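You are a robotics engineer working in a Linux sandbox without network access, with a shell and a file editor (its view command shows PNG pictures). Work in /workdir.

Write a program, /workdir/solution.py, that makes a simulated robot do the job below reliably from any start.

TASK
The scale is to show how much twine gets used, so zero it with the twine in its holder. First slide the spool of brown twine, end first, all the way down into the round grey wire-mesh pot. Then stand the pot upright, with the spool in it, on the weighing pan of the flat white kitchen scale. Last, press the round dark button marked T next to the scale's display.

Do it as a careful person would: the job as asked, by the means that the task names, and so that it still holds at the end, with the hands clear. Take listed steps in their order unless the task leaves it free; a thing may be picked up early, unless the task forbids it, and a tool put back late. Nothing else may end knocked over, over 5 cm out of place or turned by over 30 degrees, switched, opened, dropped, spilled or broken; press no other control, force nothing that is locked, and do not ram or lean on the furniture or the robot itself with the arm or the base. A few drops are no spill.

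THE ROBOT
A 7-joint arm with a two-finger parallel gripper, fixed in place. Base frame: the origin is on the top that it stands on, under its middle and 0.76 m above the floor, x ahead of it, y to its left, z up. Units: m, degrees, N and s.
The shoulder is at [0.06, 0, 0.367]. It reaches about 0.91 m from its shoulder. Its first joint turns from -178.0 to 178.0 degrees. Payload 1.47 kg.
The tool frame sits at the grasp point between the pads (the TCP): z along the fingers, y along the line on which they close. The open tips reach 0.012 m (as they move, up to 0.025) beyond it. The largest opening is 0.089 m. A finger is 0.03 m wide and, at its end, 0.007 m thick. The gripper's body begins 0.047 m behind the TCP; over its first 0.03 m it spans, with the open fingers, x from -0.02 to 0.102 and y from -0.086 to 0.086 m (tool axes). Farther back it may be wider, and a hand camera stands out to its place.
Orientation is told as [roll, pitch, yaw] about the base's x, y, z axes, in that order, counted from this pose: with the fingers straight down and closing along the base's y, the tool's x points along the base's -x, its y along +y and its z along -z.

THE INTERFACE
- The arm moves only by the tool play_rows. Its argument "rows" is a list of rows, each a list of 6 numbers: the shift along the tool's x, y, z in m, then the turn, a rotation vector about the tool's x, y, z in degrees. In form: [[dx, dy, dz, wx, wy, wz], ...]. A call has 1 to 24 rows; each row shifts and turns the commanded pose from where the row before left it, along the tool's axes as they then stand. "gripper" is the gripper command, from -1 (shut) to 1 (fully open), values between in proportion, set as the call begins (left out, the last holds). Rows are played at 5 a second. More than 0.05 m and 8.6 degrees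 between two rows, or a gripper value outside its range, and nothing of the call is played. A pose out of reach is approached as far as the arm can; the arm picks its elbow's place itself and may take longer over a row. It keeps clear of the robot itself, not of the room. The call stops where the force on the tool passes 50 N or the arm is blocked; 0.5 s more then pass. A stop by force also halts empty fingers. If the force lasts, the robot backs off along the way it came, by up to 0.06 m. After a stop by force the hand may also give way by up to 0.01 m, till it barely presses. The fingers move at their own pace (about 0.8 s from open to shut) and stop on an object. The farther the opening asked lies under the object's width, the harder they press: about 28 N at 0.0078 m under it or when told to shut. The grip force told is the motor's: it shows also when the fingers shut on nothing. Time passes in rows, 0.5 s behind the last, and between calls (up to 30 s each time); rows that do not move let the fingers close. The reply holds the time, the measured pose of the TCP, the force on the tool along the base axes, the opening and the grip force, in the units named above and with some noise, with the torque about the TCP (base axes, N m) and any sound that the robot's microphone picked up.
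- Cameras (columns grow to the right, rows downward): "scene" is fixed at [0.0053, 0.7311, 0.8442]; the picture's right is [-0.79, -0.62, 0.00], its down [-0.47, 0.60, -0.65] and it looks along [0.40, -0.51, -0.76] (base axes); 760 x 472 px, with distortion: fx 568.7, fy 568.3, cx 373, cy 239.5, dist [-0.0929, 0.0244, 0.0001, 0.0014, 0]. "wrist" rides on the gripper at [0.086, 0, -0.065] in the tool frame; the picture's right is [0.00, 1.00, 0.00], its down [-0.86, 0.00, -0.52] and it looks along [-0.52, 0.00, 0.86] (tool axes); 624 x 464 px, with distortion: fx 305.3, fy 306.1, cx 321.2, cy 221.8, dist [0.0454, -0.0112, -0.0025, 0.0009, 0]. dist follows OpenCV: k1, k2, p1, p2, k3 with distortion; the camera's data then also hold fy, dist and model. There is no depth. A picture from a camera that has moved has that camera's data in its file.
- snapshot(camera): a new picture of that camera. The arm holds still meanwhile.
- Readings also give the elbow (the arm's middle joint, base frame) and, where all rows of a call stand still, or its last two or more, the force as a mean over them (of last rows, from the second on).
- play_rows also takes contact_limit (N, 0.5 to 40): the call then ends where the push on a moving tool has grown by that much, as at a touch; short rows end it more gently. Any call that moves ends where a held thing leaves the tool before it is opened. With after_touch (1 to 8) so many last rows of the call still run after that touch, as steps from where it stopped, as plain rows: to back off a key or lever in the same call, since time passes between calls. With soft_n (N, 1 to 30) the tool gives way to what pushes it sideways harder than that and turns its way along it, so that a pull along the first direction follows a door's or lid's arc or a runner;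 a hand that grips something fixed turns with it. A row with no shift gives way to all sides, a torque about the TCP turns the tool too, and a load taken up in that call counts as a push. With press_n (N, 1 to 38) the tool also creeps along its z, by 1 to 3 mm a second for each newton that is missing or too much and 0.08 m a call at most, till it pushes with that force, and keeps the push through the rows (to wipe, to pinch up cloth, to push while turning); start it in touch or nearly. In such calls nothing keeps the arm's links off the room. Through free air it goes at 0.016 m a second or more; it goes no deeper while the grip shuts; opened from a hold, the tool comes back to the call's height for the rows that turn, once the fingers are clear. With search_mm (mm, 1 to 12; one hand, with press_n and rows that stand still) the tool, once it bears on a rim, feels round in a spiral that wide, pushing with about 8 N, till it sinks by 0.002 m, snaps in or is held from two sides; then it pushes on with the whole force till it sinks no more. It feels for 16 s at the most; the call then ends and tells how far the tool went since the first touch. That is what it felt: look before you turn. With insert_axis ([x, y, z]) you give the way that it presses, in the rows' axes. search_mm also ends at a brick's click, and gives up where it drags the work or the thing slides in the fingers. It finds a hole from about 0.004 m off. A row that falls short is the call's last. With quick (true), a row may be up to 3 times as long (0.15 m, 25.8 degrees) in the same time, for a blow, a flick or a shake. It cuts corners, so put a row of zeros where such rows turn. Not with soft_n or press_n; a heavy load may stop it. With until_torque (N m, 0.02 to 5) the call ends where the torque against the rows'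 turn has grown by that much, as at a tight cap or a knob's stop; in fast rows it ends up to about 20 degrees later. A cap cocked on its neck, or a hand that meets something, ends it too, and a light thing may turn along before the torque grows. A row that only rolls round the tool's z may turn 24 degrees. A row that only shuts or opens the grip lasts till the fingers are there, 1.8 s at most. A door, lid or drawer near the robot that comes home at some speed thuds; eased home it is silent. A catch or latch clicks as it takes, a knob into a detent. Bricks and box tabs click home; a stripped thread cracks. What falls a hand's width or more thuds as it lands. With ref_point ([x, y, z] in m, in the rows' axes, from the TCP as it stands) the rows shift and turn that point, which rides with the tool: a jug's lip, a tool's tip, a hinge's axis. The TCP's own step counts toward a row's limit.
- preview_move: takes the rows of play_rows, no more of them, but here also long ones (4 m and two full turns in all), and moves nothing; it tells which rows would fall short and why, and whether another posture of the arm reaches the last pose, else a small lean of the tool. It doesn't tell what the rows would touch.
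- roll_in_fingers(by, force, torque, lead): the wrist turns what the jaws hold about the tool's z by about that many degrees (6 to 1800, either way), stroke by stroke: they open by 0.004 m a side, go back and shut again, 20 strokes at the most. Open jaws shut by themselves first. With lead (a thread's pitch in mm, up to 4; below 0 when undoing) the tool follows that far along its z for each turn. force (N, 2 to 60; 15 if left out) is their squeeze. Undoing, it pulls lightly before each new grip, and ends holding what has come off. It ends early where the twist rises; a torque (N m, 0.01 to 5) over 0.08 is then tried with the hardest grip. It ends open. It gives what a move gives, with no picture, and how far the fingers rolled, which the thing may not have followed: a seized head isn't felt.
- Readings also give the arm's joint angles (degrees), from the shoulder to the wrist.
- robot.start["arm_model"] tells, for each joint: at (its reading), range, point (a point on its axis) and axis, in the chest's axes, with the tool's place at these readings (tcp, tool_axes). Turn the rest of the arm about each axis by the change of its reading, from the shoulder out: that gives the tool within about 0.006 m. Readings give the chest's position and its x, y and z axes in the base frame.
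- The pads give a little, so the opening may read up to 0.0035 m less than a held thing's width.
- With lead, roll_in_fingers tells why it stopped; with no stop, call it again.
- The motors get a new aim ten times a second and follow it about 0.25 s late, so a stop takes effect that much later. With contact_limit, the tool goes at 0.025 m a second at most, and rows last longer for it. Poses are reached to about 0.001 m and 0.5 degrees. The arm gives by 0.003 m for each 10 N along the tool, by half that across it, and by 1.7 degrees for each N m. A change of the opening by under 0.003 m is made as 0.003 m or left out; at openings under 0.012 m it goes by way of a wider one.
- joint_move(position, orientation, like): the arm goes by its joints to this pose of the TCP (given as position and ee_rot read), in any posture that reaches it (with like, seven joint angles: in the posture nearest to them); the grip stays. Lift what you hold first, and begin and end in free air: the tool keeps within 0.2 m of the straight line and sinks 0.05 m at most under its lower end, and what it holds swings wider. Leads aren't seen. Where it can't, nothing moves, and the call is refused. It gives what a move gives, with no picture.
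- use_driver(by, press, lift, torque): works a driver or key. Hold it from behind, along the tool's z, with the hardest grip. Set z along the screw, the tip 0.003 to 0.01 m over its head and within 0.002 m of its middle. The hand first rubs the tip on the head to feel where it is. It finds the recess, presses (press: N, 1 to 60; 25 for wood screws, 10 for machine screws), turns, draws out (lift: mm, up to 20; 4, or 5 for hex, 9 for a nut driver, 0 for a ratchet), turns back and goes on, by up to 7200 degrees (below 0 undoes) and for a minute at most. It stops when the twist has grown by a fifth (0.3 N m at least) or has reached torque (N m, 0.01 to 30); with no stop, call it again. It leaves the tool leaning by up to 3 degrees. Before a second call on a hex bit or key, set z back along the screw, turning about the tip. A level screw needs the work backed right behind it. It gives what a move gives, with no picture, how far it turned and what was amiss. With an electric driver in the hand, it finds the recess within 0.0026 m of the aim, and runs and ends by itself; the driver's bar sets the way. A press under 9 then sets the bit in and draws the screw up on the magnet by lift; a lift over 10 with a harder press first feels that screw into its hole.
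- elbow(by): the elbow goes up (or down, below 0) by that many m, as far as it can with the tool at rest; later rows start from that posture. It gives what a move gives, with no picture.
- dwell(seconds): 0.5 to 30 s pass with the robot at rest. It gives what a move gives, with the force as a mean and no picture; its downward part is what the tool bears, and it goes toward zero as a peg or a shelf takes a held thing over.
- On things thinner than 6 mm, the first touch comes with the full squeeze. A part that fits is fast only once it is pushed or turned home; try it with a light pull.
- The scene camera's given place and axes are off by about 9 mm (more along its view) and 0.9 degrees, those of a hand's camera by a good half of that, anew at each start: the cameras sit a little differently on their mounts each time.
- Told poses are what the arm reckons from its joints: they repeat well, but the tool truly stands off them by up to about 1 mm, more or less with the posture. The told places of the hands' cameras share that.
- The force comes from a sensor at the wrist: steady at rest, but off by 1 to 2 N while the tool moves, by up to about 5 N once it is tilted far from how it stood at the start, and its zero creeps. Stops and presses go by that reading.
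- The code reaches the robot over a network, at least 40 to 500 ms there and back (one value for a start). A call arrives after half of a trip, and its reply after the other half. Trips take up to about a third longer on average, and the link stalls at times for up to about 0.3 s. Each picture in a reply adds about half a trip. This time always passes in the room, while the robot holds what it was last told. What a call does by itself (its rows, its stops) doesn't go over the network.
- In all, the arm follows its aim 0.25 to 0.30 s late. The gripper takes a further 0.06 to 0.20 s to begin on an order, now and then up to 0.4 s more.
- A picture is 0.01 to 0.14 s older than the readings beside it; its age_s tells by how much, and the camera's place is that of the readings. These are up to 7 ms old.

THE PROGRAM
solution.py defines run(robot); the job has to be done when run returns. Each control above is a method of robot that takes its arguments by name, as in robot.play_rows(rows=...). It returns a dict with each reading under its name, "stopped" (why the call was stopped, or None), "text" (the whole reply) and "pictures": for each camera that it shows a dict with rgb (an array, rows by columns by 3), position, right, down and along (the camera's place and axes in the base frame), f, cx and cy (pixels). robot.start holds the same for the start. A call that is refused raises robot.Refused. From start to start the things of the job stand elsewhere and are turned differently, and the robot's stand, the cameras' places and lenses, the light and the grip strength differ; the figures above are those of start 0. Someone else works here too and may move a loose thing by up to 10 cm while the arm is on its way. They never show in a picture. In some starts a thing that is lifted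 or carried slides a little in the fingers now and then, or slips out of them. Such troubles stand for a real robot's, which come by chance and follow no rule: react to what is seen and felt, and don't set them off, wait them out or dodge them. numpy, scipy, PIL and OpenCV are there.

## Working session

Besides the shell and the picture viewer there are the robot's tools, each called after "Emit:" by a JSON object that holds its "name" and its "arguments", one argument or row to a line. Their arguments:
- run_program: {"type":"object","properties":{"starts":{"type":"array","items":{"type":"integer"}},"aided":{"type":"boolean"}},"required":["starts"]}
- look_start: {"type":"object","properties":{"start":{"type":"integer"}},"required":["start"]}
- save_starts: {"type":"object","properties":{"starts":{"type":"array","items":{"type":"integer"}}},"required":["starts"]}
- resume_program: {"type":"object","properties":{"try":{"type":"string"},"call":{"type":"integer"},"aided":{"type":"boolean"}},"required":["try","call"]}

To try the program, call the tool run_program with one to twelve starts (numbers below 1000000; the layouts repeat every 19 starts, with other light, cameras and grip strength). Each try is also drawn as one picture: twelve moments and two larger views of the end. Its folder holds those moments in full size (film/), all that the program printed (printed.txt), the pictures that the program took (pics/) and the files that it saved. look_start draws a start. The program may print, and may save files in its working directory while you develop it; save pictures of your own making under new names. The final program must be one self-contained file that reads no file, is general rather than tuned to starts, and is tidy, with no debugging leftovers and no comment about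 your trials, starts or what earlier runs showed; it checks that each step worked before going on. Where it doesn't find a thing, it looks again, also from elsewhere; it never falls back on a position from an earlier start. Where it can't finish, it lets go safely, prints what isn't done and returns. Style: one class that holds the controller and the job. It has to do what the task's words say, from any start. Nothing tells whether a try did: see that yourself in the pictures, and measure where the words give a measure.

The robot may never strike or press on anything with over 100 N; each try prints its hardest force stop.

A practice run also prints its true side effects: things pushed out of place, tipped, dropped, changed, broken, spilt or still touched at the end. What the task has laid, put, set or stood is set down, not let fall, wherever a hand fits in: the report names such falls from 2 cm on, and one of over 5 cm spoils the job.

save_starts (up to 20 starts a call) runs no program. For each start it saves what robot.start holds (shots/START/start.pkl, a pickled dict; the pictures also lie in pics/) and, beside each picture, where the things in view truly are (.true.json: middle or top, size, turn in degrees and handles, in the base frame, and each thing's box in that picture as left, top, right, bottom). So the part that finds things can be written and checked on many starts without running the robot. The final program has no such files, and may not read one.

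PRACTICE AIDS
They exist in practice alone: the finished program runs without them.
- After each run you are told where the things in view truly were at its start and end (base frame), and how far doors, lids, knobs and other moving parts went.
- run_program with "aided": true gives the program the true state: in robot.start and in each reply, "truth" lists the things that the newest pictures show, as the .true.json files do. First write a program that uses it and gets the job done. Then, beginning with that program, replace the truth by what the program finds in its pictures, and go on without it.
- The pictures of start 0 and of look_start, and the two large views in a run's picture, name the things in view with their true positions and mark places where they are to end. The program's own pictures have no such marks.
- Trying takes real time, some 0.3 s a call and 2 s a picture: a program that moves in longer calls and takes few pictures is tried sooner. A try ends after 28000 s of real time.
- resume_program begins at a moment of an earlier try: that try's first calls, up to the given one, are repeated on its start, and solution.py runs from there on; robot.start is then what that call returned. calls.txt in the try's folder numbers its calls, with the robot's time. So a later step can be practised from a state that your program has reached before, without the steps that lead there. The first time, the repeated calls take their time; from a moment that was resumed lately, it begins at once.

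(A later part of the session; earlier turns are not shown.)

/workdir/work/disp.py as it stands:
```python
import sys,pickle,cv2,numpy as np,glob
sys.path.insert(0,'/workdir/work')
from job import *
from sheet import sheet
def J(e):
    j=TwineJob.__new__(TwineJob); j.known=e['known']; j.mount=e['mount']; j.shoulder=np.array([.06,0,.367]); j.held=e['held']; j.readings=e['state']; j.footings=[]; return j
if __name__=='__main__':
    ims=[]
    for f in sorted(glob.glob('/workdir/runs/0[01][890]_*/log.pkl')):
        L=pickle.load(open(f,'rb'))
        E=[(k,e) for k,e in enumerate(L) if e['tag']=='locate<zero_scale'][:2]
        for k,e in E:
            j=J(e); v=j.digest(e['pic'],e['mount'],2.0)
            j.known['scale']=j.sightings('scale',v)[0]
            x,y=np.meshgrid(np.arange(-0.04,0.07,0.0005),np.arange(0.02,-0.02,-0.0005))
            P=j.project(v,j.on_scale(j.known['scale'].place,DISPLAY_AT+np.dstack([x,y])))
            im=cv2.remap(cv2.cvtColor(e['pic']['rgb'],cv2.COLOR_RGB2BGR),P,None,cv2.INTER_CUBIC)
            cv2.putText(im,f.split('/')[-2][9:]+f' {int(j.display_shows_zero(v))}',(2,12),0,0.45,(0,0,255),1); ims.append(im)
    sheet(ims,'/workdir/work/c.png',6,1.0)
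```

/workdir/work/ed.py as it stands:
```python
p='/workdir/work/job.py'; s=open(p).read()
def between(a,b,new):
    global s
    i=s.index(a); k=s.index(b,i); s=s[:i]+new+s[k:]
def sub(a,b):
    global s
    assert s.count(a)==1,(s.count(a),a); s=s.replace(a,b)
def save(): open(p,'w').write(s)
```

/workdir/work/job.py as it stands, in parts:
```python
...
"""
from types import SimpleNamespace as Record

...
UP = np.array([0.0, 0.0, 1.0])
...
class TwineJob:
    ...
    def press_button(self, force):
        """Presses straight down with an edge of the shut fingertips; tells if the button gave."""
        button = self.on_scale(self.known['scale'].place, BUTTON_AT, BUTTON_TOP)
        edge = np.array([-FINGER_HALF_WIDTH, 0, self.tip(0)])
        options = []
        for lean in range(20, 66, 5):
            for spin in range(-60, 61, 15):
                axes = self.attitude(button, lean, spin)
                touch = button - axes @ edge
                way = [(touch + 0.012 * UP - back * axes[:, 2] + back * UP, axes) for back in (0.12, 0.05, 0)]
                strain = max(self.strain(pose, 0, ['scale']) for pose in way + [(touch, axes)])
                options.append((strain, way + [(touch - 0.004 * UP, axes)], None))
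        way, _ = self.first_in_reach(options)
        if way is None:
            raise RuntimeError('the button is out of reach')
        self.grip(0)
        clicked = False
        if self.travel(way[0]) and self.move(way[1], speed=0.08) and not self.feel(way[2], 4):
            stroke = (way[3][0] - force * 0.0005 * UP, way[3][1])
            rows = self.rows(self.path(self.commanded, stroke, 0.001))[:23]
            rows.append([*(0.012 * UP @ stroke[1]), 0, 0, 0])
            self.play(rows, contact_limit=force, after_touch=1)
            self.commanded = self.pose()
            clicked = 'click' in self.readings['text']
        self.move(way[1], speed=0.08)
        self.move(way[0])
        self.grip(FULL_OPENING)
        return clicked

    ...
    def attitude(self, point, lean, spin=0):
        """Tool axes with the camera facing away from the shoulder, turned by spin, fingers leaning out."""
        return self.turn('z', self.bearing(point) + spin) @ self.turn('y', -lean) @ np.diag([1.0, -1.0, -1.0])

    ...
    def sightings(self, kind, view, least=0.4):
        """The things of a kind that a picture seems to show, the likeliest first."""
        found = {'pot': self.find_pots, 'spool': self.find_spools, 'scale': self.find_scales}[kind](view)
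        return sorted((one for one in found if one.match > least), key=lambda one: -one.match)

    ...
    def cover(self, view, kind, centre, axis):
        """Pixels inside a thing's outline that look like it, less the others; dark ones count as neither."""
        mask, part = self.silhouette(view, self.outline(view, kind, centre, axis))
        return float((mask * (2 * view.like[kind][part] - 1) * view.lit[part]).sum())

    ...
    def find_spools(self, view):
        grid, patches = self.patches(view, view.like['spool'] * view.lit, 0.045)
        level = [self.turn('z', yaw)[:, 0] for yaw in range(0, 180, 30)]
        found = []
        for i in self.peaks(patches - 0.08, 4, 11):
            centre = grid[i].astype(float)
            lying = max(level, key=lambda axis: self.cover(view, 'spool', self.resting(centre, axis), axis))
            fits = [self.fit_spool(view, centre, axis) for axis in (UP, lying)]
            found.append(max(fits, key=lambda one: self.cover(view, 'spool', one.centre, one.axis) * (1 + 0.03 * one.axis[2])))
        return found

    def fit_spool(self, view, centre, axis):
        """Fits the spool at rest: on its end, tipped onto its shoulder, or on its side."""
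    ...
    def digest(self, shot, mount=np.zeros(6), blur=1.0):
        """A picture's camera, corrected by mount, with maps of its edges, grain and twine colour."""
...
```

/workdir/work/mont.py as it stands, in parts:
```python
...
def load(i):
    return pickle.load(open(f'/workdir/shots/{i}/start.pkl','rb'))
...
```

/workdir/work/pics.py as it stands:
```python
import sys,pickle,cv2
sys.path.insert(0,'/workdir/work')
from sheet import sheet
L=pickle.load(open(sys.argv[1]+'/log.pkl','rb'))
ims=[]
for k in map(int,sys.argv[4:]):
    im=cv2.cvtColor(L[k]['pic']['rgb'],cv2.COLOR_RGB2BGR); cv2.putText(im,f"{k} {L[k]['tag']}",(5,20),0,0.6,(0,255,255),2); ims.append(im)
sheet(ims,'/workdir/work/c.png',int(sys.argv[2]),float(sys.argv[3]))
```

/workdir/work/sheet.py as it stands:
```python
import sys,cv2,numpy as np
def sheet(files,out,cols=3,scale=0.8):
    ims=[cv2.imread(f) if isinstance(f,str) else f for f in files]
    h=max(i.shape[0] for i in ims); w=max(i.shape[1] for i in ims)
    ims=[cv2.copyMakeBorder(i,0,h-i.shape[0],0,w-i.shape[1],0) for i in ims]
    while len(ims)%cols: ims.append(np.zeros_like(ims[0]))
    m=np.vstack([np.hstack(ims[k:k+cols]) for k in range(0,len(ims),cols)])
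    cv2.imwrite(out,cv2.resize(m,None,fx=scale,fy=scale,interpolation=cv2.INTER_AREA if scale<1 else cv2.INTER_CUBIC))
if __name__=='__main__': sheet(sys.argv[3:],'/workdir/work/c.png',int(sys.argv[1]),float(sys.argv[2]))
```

Emit:
{"name": "run_program", "arguments": {
  "starts": [5,18,8,14,2,12],
  "aided": true
}}

```text
start 5: the program ran to its end; ended at 230 s after 146 calls; force stops 0; side effects: none; picture: runs/023_start5/film.png
truly, at the start (base frame, m): cord spool middle [0.429, 0.32, 0.056], turned -62.0 degrees; pen pot middle [0.297, 0.359, 0.049], turned 7.0 degrees; kitchen scale pan top [0.497, 0.522, 0.018], turned 45.0 degrees; kitchen scale tare button middle [0.609, 0.487, 0.019], slid to -0.0 (shut 0.0, open 0.002); kitchen scale middle [0.509, 0.509, 0.009], turned 45.0 degrees; green and white spare braid middle [0.318, 0.537, 0.003], its own corners [[0.505, 0.704, 0.003], [0.485, 0.724, 0.003], [0.132, 0.37, 0.003], [0.151, 0.351, 0.003]], 100% lying open; length of red ribbon middle [0.294, 0.583, 0.0], its own corners [[0.432, 0.728, 0.0], [0.422, 0.737, 0.0], [0.157, 0.437, 0.0], [0.167, 0.428, 0.0]], 100% lying open
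truly, at the end (base frame, m): cord spool middle [0.496, 0.52, 0.078], turned 127.0 degrees; pen pot middle [0.496, 0.521, 0.067], turned -3.0 degrees; kitchen scale tare button middle [0.609, 0.487, 0.019], slid to -0.0 (shut 0.0, open 0.002); kitchen scale middle [0.509, 0.509, 0.009], turned 45.0 degrees; green and white spare braid middle [0.318, 0.537, 0.003], its own corners [[0.505, 0.704, 0.003], [0.485, 0.724, 0.003], [0.132, 0.37, 0.003], [0.151, 0.351, 0.003]], 100% lying open; length of red ribbon middle [0.294, 0.583, 0.0], its own corners [[0.432, 0.728, 0.0], [0.422, 0.737, 0.0], [0.157, 0.437, 0.0], [0.167, 0.428, 0.0]], 100% lying open; length of white cord middle [0.232, 0.614, 0.002]; clothes peg middle [0.16, 0.666, 0.005], turned -175.0 degrees; peg jaw middle [0.155, 0.672, 0.005], turned to -0.0 degrees (shut 0.0, open 14.0)
truly, parts that move: kitchen scale tare button slides from 0 (shut) to 2 (open) mm: -0 at the start, -0 to 0.8 on the way, -0 at the end; peg jaw turns from 0 (shut) to 14 (open) degrees: -0 at the start, -0 to -0 on the way, -0 at the end
Done: the spool is in the pot, the pot is on the pan, and the scale is zeroed.

start 18: the program ran to its end; ended at 166 s after 93 calls; force stops 0; side effects: none; picture: runs/023_start18/film.png
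truly, at the start (base frame, m): cord spool middle [-0.004, -0.184, 0.056], turned -72.0 degrees; pen pot middle [0.209, 0.14, 0.049], turned 143.0 degrees; kitchen scale pan top [0.41, 0.226, 0.018], turned 45.0 degrees; kitchen scale tare button middle [0.523, 0.192, 0.019], slid to -0.0 (shut 0.0, open 0.002); kitchen scale middle [0.423, 0.213, 0.009], turned 45.0 degrees; green and white spare braid middle [0.248, 0.325, 0.003], its own corners [[0.434, 0.492, 0.003], [0.414, 0.512, 0.003], [0.061, 0.158, 0.003], [0.081, 0.139, 0.003]], 100% lying open; length of red ribbon middle [0.224, 0.37, 0.0], its own corners [[0.361, 0.516, 0.0], [0.351, 0.525, 0.0], [0.086, 0.225, 0.0], [0.096, 0.216, 0.0]], 100% lying open
truly, at the end (base frame, m): cord spool middle [0.409, 0.223, 0.078], turned 61.0 degrees; pen pot middle [0.409, 0.225, 0.067], turned 136.0 degrees; kitchen scale pan top [0.41, 0.226, 0.018], turned 45.0 degrees; kitchen scale tare button middle [0.523, 0.192, 0.019], slid to -0.0 (shut 0.0, open 0.002); kitchen scale middle [0.423, 0.213, 0.009], turned 45.0 degrees; green and white spare braid middle [0.248, 0.325, 0.003], its own corners [[0.434, 0.492, 0.003], [0.414, 0.512, 0.003], [0.061, 0.158, 0.003], [0.081, 0.139, 0.003]], 100% lying open; length of red ribbon middle [0.224, 0.37, 0.0], its own corners [[0.361, 0.516, 0.0], [0.351, 0.525, 0.0], [0.086, 0.225, 0.0], [0.096, 0.216, 0.0]], 100% lying open; length of white cord middle [0.162, 0.402, 0.002]
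truly, parts that move: kitchen scale tare button slides from 0 (shut) to 2 (open) mm: -0 at the start, -0 to 1.5 on the way, -0 at the end; peg jaw turns from 0 (shut) to 14 (open) degrees: -0 at the start, -0 to -0 on the way, -0 at the end; loaded glue stick slides from 0 (shut) to 100 (open) mm: 0 at the start, 0 to 0 on the way, 0 at the end; glue gun trigger turns from 0 (shut) to 22 (open) degrees: -0 at the start, -0 to -0 on the way, -0 at the end; feed collar slides from 0 (shut) to 6 (open) mm: -0 at the start, -0 to -0 on the way, -0 at the end
Done: the spool is in the pot, the pot is on the pan, and the scale is zeroed.

start 8: the program ran to its end; ended at 151 s after 89 calls; force stops 0; side effects: none; picture: runs/023_start8/film.png
truly, at the start (base frame, m): cord spool middle [0.315, -0.344, 0.056], turned -142.0 degrees; pen pot middle [0.468, -0.348, 0.049], turned 134.0 degrees; kitchen scale pan top [0.577, -0.551, 0.018], turned -45.0 degrees; kitchen scale tare button middle [0.542, -0.663, 0.019], slid to -0.0 (shut 0.0, open 0.002)
truly, at the end (base frame, m): cord spool middle [0.576, -0.549, 0.078], turned -140.0 degrees; pen pot middle [0.575, -0.549, 0.067], turned 125.0 degrees; kitchen scale tare button middle [0.542, -0.663, 0.019], slid to -0.0 (shut 0.0, open 0.002); kitchen scale middle [0.564, -0.563, 0.009], turned -45.0 degrees; green and white spare braid middle [0.608, -0.389, 0.003], its own corners [[0.775, -0.575, 0.003], [0.795, -0.555, 0.003], [0.441, -0.202, 0.003], [0.422, -0.222, 0.003]], 100% lying open; length of red ribbon middle [0.654, -0.365, 0.0], its own corners [[0.799, -0.502, 0.0], [0.808, -0.492, 0.0], [0.508, -0.227, 0.0], [0.499, -0.237, 0.0]], 100% lying open; length of white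 cord middle [0.685, -0.303, 0.002]; clothes peg middle [0.736, -0.23, 0.005], turned 95.0 degrees; peg jaw middle [0.743, -0.225, 0.005], turned to -0.0 degrees (shut 0.0, open 14.0)
truly, parts that move: kitchen scale tare button slides from 0 (shut) to 2 (open) mm: -0 at the start, -0 to -0 on the way, -0 at the end; peg jaw turns from 0 (shut) to 14 (open) degrees: -0 at the start, -0 to -0 on the way, -0 at the end; peg jaw turns from 0 (shut) to 14 (open) degrees: -0 at the start, -0 to -0 on the way, -0 at the end; peg jaw turns from 0 (shut) to 14 (open) degrees: -0 at the start, -0 to -0 on the way, -0 at the end
Done: the spool is in the pot, the pot is on the pan, and the scale is zeroed.

start 14: the program ran to its end; ended at 716 s after 361 calls; force stops 0; side effects: pen pot tipped; picture: runs/023_start14/film.png
truly, at the start (base frame, m): cord spool middle [0.195, 0.195, 0.056], turned 77.0 degrees; pen pot middle [0.354, 0.424, 0.049], turned 4.0 degrees; kitchen scale pan top [0.55, 0.575, 0.018], turned 45.0 degrees; kitchen scale tare button middle [0.663, 0.541, 0.019], slid to -0.0 (shut 0.0, open 0.002)
truly, at the end (base frame, m): cord spool middle [0.41, 0.267, 0.034], turned 9.0 degrees; pen pot middle [0.379, 0.347, 0.039], turned 22.0 degrees; kitchen scale pan top [0.55, 0.575, 0.018], turned 45.0 degrees; kitchen scale tare button middle [0.663, 0.541, 0.019], slid to -0.0 (shut 0.0, open 0.002); green and white spare braid middle [0.318, 0.537, 0.003], its own corners [[0.505, 0.704, 0.003], [0.485, 0.724, 0.003], [0.132, 0.37, 0.003], [0.151, 0.351, 0.003]], 100% lying open; kitchen scale middle [0.563, 0.563, 0.009], turned 45.0 degrees; length of red ribbon middle [0.294, 0.583, 0.0], its own corners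 [[0.432, 0.728, 0.0], [0.422, 0.737, 0.0], [0.157, 0.437, 0.0], [0.167, 0.428, 0.0]], 100% lying open
truly, parts that move: kitchen scale tare button slides from 0 (shut) to 2 (open) mm: -0 at the start, -0 to -0 on the way, -0 at the end; peg jaw turns from 0 (shut) to 14 (open) degrees: -0 at the start, -0 to -0 on the way, -0 at the end; peg jaw turns from 0 (shut) to 14 (open) degrees: -0 at the start, -0 to -0 on the way, -0 at the end; peg jaw turns from 0 (shut) to 14 (open) degrees: -0 at the start, -0 to -0 on the way, -0 at the end; peg jaw turns from 0 (shut) to 14 (open) degrees: -0 at the start, -0 to -0 on the way, -0 at the end
Stopped, because it kept going wrong. Not done: put the spool into the pot; stand the pot on the pan; zero the scale.

start 2: the program ran to its end; ended at 212 s after 105 calls; force stops 0; side effects: none; picture: runs/023_start2/film.png
truly, at the start (base frame, m): cord spool middle [0.34, -0.078, 0.056], turned -141.0 degrees; pen pot middle [0.405, 0.034, 0.049], turned -115.0 degrees; kitchen scale pan top [0.669, 0.018, 0.018], turned 0.0 degrees; kitchen scale tare button middle [0.724, -0.086, 0.019], slid to -0.0 (shut 0.0, open 0.002)
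truly, at the end (base frame, m): cord spool middle [0.667, 0.019, 0.078], turned -123.0 degrees; pen pot middle [0.667, 0.02, 0.067], turned -125.0 degrees; kitchen scale tare button middle [0.724, -0.086, 0.019], slid to -0.0 (shut 0.0, open 0.002); kitchen scale middle [0.669, 0.0, 0.009], turned 0.0 degrees; green and white spare braid middle [0.505, 0.155, 0.003], its own corners [[0.755, 0.141, 0.003], [0.755, 0.169, 0.003], [0.255, 0.169, 0.003], [0.255, 0.141, 0.003]], 100% lying open; length of red ribbon middle [0.52, 0.204, 0.0], its own corners [[0.72, 0.21, 0.0], [0.719, 0.223, 0.0], [0.32, 0.198, 0.0], [0.321, 0.185, 0.0]], 100% lying open; length of white cord middle [0.498, 0.27, 0.002]
truly, parts that move: kitchen scale tare button slides from 0 (shut) to 2 (open) mm: -0 at the start, -0 to 0.9 on the way, -0 at the end; peg jaw turns from 0 (shut) to 14 (open) degrees: -0 at the start, -0 to -0 on the way, -0 at the end
Done: the spool is in the pot, the pot is on the pan, and the scale is zeroed.

start 12: the program ran to its end; ended at 210 s after 124 calls; force stops 0; side effects: spool on the floor; picture: runs/023_start12/film.png
truly, at the start (base frame, m): cord spool middle [0.424, 0.309, 0.056], turned -80.0 degrees; pen pot middle [0.26, 0.344, 0.049], turned 42.0 degrees; kitchen scale pan top [0.547, 0.572, 0.018], turned 45.0 degrees; kitchen scale tare button middle [0.659, 0.537, 0.019], slid to -0.0 (shut 0.0, open 0.002); red and white braid middle [-0.153, 0.359, 0.087], its own corners [[-0.073, 0.212, 0.003], [-0.047, 0.223, 0.003], [-0.204, 0.44, 0.03], [-0.223, 0.419, 0.029]], 63% lying open; flat-back pearl middle [-0.018, 0.586, 0.006], turned 45.0 degrees; ribbon rose middle [-0.051, 0.603, 0.01], turned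 139.0 degrees; flat-back pearl middle [0.001, 0.622, 0.006], turned 45.0 degrees; ribbon rose middle [-0.037, 0.629, 0.01], turned 152.0 degrees; unfinished rope basket middle [-0.202, 0.359, 0.089], turned -133.0 degrees; flat-back pearl middle [0.038, 0.638, 0.006], turned 45.0 degrees; ribbon rose middle [-0.006, 0.663, 0.01], turned 78.0 degrees; trim tray middle [-0.01, 0.661, 0.009], turned 45.0 degrees; flat-back pearl middle [0.046, 0.661, 0.006], turned 45.0 degrees; ribbon bow middle [-0.079, 0.645, 0.008], turned 73.0 degrees; flat-back pearl middle [0.078, 0.676, 0.006], turned 45.0 degrees
truly, at the end (base frame, m): cord spool middle [0.573, 0.001, -0.727], turned -141.0 degrees; pen pot middle [0.328, 0.27, 0.049], turned 42.0 degrees; kitchen scale pan top [0.547, 0.572, 0.018], turned 45.0 degrees; kitchen scale tare button middle [0.659, 0.537, 0.019], slid to -0.0 (shut 0.0, open 0.002)
truly, parts that move: kitchen scale tare button slides from 0 (shut) to 2 (open) mm: -0 at the start, -0 to -0 on the way, -0 at the end; loaded glue stick slides from 0 (shut) to 100 (open) mm: 0 at the start, 0 to 0 on the way, 0 at the end; peg jaw turns from 0 (shut) to 14 (open) degrees: -0 at the start, -0 to -0 on the way, -0 at the end; peg jaw turns from 0 (shut) to 14 (open) degrees: -0 at the start, -0 to -0 on the way, -0 at the end; peg jaw turns from 0 (shut) to 14 (open) degrees: -0 at the start, -0 to -0 on the way, -0 at the end
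Stopped, because the spool is nowhere to be seen. Not done: put the spool into the pot; stand the pot on the pan; zero the scale.
```

```bash
cd /workdir; python3 work/ev.py runs/023_* | cut -c1-700; grep -a -v "preview" runs/023_start12/out.txt | sed -n '18,62p' | cut -c1-190
```

```text
023_start12 P(e7) cal W P S plan0/0,0 st0.98 SLIP pickF P S plan0/0,0 st0.97 SLIP PRE rim ([0.25, 0.241, 0.04], 90) ([0.573, 0.001, -0.727], 90) P(e4)(z0.0) mouthF planNone/ plan-45/72,-15 st0.54 again(e4)(z0.0) st0.3 down P ?s ?w ?s ?w ?s ?w ?s ?w ?s ?w ?s ?w ?s
023_start14 P(e8) cal W P S plan-10/-25,0 st0.97 SLIP PRE rim ([0.379, 0.347, 0.039], 91) ([0.41, 0.267, 0.034], 92) P(z0.0) mouthF planNone/ planNone/ plan10/60,0 planNone/ plan10/60,0 again(e24)(z0.67) pickF pickF P(z0.0) mouthF planNone/ planNone/ plan10/70,0 planNone/ plan10/70,0 againNone pickF pickF P(e4)(z0.0) mouthF planNone/ planNone/ plan-10/-81,0 planNone/ plan-10/-81,0 again(e25)(z0.89) pickF pickF P(e5)(z0.0) mouthF planNone/ planNone/ plan45/55,46 planNone/ plan45/55,46 again(e26)(z0.83) st0.52 pickF pickF P(z0.0) mouthF planNone/ planNone/ plan5/63,0 planNone/ plan5/63,0 againNone pickF pickF P(e5)(z0.0) mouthF planNone/ planNone/ plan-30/-69,0 planNone/ plan-30/-69,0 again(e2
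023_start18 P(e7) cal W P S plan-20/-1,0 st0.99 SLIP PRE rim ([0.209, 0.14, 0.049], 0) ([0.19, 0.143, 0.148], 0) P in.82 plan-15/5,0 in.82 st0.96 held past.80 slideT P in.84 plan-15/-3,0 st0.38 down P in.85 W click v displT P in.87
023_start2 P cal W P S plan0/-4,0 st0.98 SLIP PRE rim ([0.411, 0.039, 0.049], 0) ([0.393, 0.027, 0.127], 61) P in.86(z0.47) planNone/ plan-40/22,0 st0.97 again(z0.47) st0.99 down P S plan0/-2,0 st0.97 held past.79 slideT P in.86 plan0/4,0 st0.61 down P in.86 W(e4) click v displT P in.85
023_start5 P(e4) cal W P S plan0/-1,0 st0.04 pickF P S(z0.0) planNone/ plan65/42,46 st0.94 again(z0.0) st0.92 down P S plan-15/37,0 st0.98 SLIP PRE rim ([0.297, 0.359, 0.049], 0) ([0.387, 0.366, 0.056], 0) P S plan0/-18,0 st0.97 SLIP pickF P S plan0/-18,0 st0.96 held(e4) past.77 held(t3) past.81 slideT P in.86 plan0/3,0 st0.6 down P in.85 W click v displT P in.85
023_start8 P(e4) cal W P S plan0/3,0 st0.97 SLIP PRE rim ([0.467, -0.347, 0.049], 0) ([0.459, -0.329, 0.148], 0) P in.84 plan0/-3,0 in.84 st0.98 held past.78 slideT P in.87 plan15/0,0 st0.6 down P in.90 W click v displT P in.89
locate pot [0.26  0.344 0.049] ax [0. 0. 1.] m 0.88 err [ 0.3 -0.   0. ] tilt 0 (1s)
fit_spool_in_pot - (0s)
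spool_is_seated False (0s)
    #15 play_ 34.8 [0.441, 0.3005, 0.2396] [0.0, 0.2, -141.5] F [-0.5, 0.3, -0.4] w 0.089 0.1 q [76, 11, -40, 121, 9, 50, -7]  
    #16 pic 5 wrist locate<fill_pot
locate spool [0.423 0.309 0.056] ax [0. 0. 1.] m 0.96 err [-0.6  0.3  0. ] tilt 0 (0s)
plan_pick ('spool', ('lean', 0, 'spins', 0, 0)) (0s)
    #18 play_ 36.8 [0.4243, 0.3085, 0.2393] [0.1, 0.2, -139.9] F [0.1, 0.0, -0.4] w 0.089 0.3 q [78, 10, -39, 123, 8, 49, -6]  
    #19 play_ 40.1 [0.4249, 0.309, 0.1741] [0.1, 0.2, -139.9] F [-0.1, -0.1, -0.1] w 0.089 0.0 q [74, 18, -34, 126, 15, 40, -11]  
    #20 pic 6 wrist look_again<pick
look_again spool [0.424 0.308 0.056] ax [0. 0. 1.] m 0.96 err [-0.4 -0.5  0. ] tilt 0 (0s)
    #21 play_ 41.4 [0.425, 0.3088, 0.1743] [0.1, 0.2, -139.9] F [0.0, -0.2, -0.2] w 0.089 0.0 q [74, 18, -34, 126, 15, 40, -11]  
    #22 play_ 42.4 [0.4239, 0.3082, 0.1756] [0.1, 0.2, -139.9] F [0.0, 0.2, 0.0] w 0.089 0.0 q [74, 17, -35, 126, 15, 40, -11]  
    #23 play_ 45.9 [0.4238, 0.3075, 0.1056] [-0.4, 0.1, -139.9] F [0.0, -0.3, 0.0] w 0.089 0.0 q [70, 27, -29, 126, 25, 32, -18]  
    #24 pic 7 wrist pick<fill_pot
still_there (True, 0.98) (0s)
    #25 play_ 48.1 [0.4238, 0.3078, 0.106] [-0.4, 0.1, -139.9] F [-0.1, 0.1, 0.5] w 0.064 27.0 q [70, 27, -29, 126, 25, 32, -18]  
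    #26 play_ 49.8 [0.4231, 0.3079, 0.1413] [-0.4, 0.1, -139.9] F [-0.1, -0.3, -0.1] w 0.0518 0.0 q [72, 22, -32, 127, 20, 36, -15] stopped in row 3: the held thing left the tool; the comman
    #27 play_ 51.5 [0.4231, 0.3078, 0.1411] [-0.4, 0.1, -139.9] F [0.0, -0.3, 0.1] w 0.089 0.0 q [72, 22, -32, 127, 20, 36, -15]  
    #28 play_ 53.4 [0.4234, 0.3071, 0.2108] [-0.4, 0.2, -139.9] F [-0.2, 0.1, -0.1] w 0.089 0.1 q [75, 12, -36, 125, 11, 45, -8]  
    #29 dwell 55.6 [0.4234, 0.3072, 0.2106] [-0.4, 0.1, -139.9] F [-0.3, -0.1, -0.1] w 0.089 0.0 q [75, 12, -36, 125, 11, 45, -8]  
note_slip None (0s)
pick False (1s)
    #30 play_ 56.6 [0.4229, 0.3074, 0.2398] [-0.4, 0.2, -139.8] F [-0.1, -0.3, 0.0] w 0.089 0.0 q [76, 9, -36, 123, 7, 49, -6]  
    #31 play_ 58.4 [0.2603, 0.3444, 0.2396] [0.1, -0.2, -120.2] F [0.1, -0.1, 0.1] w 0.089 0.1 q [84, -7, -24, 139, -4, 47, 3]  
    #32 pic 8 wrist locate<work
locate pot [0.26  0.344 0.049] ax [0. 0. 1.] m 0.88 err [0.3 0.  0. ] tilt 0 (1s)
fit_spool_in_pot - (0s)
spool_is_seated False (0s)
    #33 play_ 61.2 [0.4238, 0.3085, 0.2395] [-0.1, -0.1, -139.3] F [0.2, 0.1, 0.2] w 0.089 0.1 q [78, 10, -38, 123, 8, 50, -6]  
    #34 pic 9 wrist locate<fill_pot
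locate spool [0.424 0.31  0.056] ax [0. 0. 1.] m 0.96 err [-0.5  0.7  0. ] tilt 0 (0s)
plan_pick ('spool', ('lean', 0, 'spins', 0, 0)) (0s)
    #36 play_ 63.2 [0.4251, 0.3095, 0.2391] [0.0, -0.1, -139.8] F [0.0, -0.1, -0.1] w 0.089 0.0 q [77, 10, -38, 122, 8, 50, -6]  
    #37 play_ 66.5 [0.4246, 0.3091, 0.1742] [0.0, -0.1, -139.9] F [-0.3, -0.3, 0.2] w 0.089 0.0 q [74, 18, -34, 126, 15, 41, -11]  
    #38 pic 10 wrist look_again<pick
look_again spool [0.425 0.309 0.056] ax [0. 0. 1.] m 0.96 err [-0.3  0.1  0. ] tilt 0 (0s)
    #39 play_ 67.8 [0.4249, 0.3094, 0.1748] [0.0, -0.1, -139.8] F [0.0, -0.1, 0.2] w 0.089 0.0 q [74, 18, -34, 126, 15, 41, -11]  
    #40 play_ 71.3 [0.4251, 0.3091, 0.1053] [0.0, -0.1, -139.8] F [0.1, -0.2, 0.2] w 0.089 0.2 q [70, 28, -29, 126, 25, 32, -18]  
    #41 pic 11 wrist pick<fill_pot
still_there (True, 0.97) (0s)
    #42 play_ 73.6 [0.425, 0.309, 0.1053] [0.0, -0.1, -139.9] F [-0.2, -0.1, 0.8] w 0.064 26.7 q [70, 28, -29, 126, 25, 32, -18]  
    #43 play_ 74.9 [0.4244, 0.3086, 0.1395] [0.0, -0.1, -139.8] F [-0.1, 0.0, -1.7] w 0.064 26.9 q [72, 23, -32, 126, 20, 36, -14]  
pick True (1s)
    #44 play_ 78.2 [0.2604, 0.3439, 0.2268] [0.0, 0.1, -120.2] F [0.2, -0.1, -1.6] w 0.064 26.5 q [86, -6, -26, 141, -4, 44, 3]  
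```

```bash
cd /workdir/work; grep -a -A6 PRE ../runs/023_start14/out.txt | cut -c1-150; python3 - <<'E'
from disp import *
L=pickle.load(open('/workdir/runs/023_start14/log.pkl','rb'))
for k in (10,11,12,13):
    e=L[k]; j=J(e); v=j.digest(e['pic'],e['mount'],2.0)
    print(k,e['tag'],[(np.round(s.centre,3),np.round(s.axis,2),round(s.match,2)) for s in j.sightings('spool',v)],e['truth']['cord spool']['centre'], e['known'].get('spool'))
E
python3 pics.py ../runs/023_start14 3 0.6 10 11 12
```

```text
PRE rim ([0.379, 0.347, 0.039], 91) ([0.41, 0.267, 0.034], 92)
set_aside False (0s)
    #32 play_ 62.7 [0.352, 0.424, 0.2387] [-0.3, -0.1, -124.4] F [0.0, 0.0, 0.0] w 0.0888 0.2 q [35, 15, 21, 114, -7, 52, 4]  
    #33 pic 10 wrist locate<work
fit_spool_in_pot - (0s)
    #34 play_ 65.6 [0.3772, 0.3431, 0.2386] [-0.2, 0.1, -132.8] F [0.0, 0.0, -0.3] w 0.0888 0.0 q [29, 6, 18, 125, -2, 49, 2]  
    #35 play_ 66.5 [0.3785, 0.3443, 0.24] [-0.1, 0.0, -132.8] F [-0.1, 0.1, -0.1] w 0.0888 0.1 q [29, 6, 18, 125, -3, 49, 2]  
10 locate<work [(array([0.413, 0.259, 0.058]), array([-0.03,  0.75,  0.67]), 0.73)] [0.41, 0.267, 0.034] namespace(centre=array([0.34458479, 0.43370573, 0.056     ]), axis=array([0., 0., 1.]), match=0.0, in_pot=False)
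11 locate<work [(array([0.416, 0.267, 0.059]), array([0.1 , 0.42, 0.9 ]), 0.78)] [0.41, 0.267, 0.034] namespace(centre=array([0.34458479, 0.43370573, 0.056     ]), axis=array([0., 0., 1.]), match=0.0, in_pot=False)
12 mouth_is_ahead<stand_pot_up [] [0.41, 0.267, 0.034] namespace(centre=array([0.41670924, 0.26958026, 0.05833181]), axis=array([0.06150731, 0.35349532, 0.93341197]), match=0.7845031023025513, in_pot=np.False_)
13 mouth_is_ahead<stand_pot_up [(array([0.408, 0.27 , 0.032]), array([ 0.37, -0.93,  0.  ]), 0.96), (array([0.052, 0.646, 0.032]), array([-0.57, -0.82,  0.  ]), 0.62), (array([0.052, 0.644, 0.032]), array([0.7 , 0.71, 0.  ]), 0.61)] [0.41, 0.267, 0.034] namespace(centre=array([0.41670924, 0.26958026, 0.05833181]), axis=array([0.06150731, 0.35349532, 0.93341197]), match=0.7845031023025513, in_pot=np.False_)
```

View /workdir/work/c.png

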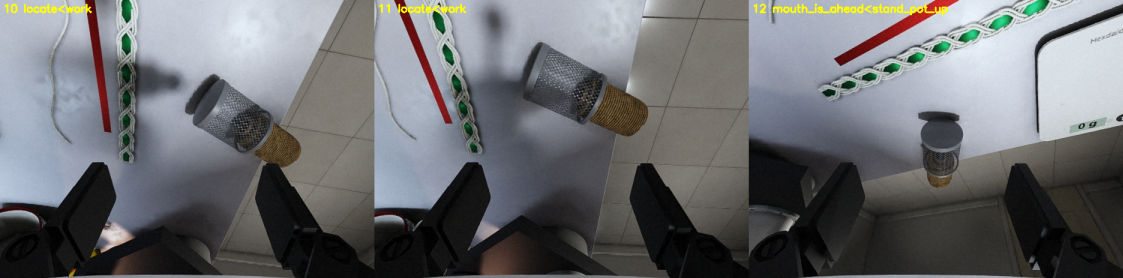

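```bash
cd /workdir/work; awk 'length>120{print FILENAME": "FNR": "length": "$0}' job.py; python3 -m pyflakes job.py 2>&1 | head; python3 - <<'E'
import re
s=open('job.py').read()
for n in set(re.findall(r'\b[A-Z][A-Z_]{2,}\b',s)):
    if len(re.findall(r'\b'+n+r'\b',s))<2: print('const',n)
for n in re.findall(r'def (\w+)',s):
    if len(re.findall(r'\b'+n+r'\b',s))<2: print('def',n)
E
cat build.sh
```

```text
job.py: 896: 122:             for axes in (self.attitude(middle, lean, spin) for lean in range(-15, 61, 15) for spin in range(-90, 91, 30)):
job.py: 919: 127:             found.append(max(fits, key=lambda one: self.cover(view, 'spool', one.centre, one.axis) * (1 + 0.03 * one.axis[2])))
job.py: 1026: 128:         weights = np.concatenate([np.full(len(part[0]), share / len(part[0])) for part, share in zip(parts, (0.5, 0.25, 0.25))])
python3.13: No module named pyflakes
const INTER_LINEAR
const LINE_AA
const MORPH_BLACKHAT
const MORPH_ELLIPSE
def __init__
cd /workdir; cp work/job.py solution.py; if [ "$1" = dev ]; then cat work/shim.py $2 >> solution.py; fi; python3 -c "import ast;ast.parse(open('solution.py').read())"
```

```bash
cd /workdir/work; python3 - <<'E'
from ed import *
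sub("""            options = []
            for axes in (self.attitude(middle, lean, spin) for lean in range(-15, 61, 15) for spin in range(-90, 91, 30)):
                sight, camera""","""            options = []
            for lean, spin in product(range(-15, 61, 15), range(-90, 91, 30)):
                axes = self.attitude(middle, lean, spin)
                sight, camera""")
sub("from types import","from itertools import product\nfrom types import")
sub("""        for lean in range(20, 66, 5):
            for spin in range(-60, 61, 15):
                axes = self.attitude(button, lean, spin)
                touch = button - axes @ edge
                way = [(touch + 0.012 * UP - back * axes[:, 2] + back * UP, axes) for back in (0.12, 0.05, 0)]
                strain = max(self.strain(pose, 0, ['scale']) for pose in way + [(touch, axes)])
                options.append((strain, way + [(touch - 0.004 * UP, axes)], None))
""","""        for lean, spin in product(range(20, 66, 5), range(-60, 61, 15)):
            axes = self.attitude(button, lean, spin)
            touch = button - axes @ edge
            way = [(touch + 0.012 * UP - back * axes[:, 2] + back * UP, axes) for back in (0.12, 0.05, 0)]
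            strain = max(self.strain(pose, 0, ['scale']) for pose in way + [(touch, axes)])
            options.append((strain, way + [(touch - 0.004 * UP, axes)], None))
""")
sub("""            fits = [self.fit_spool(view, centre, axis) for axis in (UP, lying)]
            found.append(max(fits, key=lambda one: self.cover(view, 'spool', one.centre, one.axis) * (1 + 0.03 * one.axis[2])))
""","""            fits = [self.fit_spool(view, centre, axis) for axis in (UP, lying)]
            covers = [self.cover(view, 'spool', fit.centre, fit.axis) * (1 + 0.03 * fit.axis[2]) for fit in fits]
            found.append(fits[np.argmax(covers)])
""")
sub("""        weights = np.concatenate([np.full(len(part[0]), share / len(part[0])) for part, share in zip(parts, (0.5, 0.25, 0.25))])
""","""        counts = np.array([len(part[0]) for part in parts])
        weights = np.repeat([0.5, 0.25, 0.25] / counts, counts)
""")
save()
E
cp job.py job_v4.py; cd ..; bash work/build.sh dev; tail -5 solution.py
```

```text
    spy = _Spy(robot); job = TwineJob(spy); spy.job = job
    try:
        if '_prelude' in globals(): _prelude(job)
        job.run()
    finally: _pickle.dump(spy.log, open('log.pkl', 'wb'))
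```

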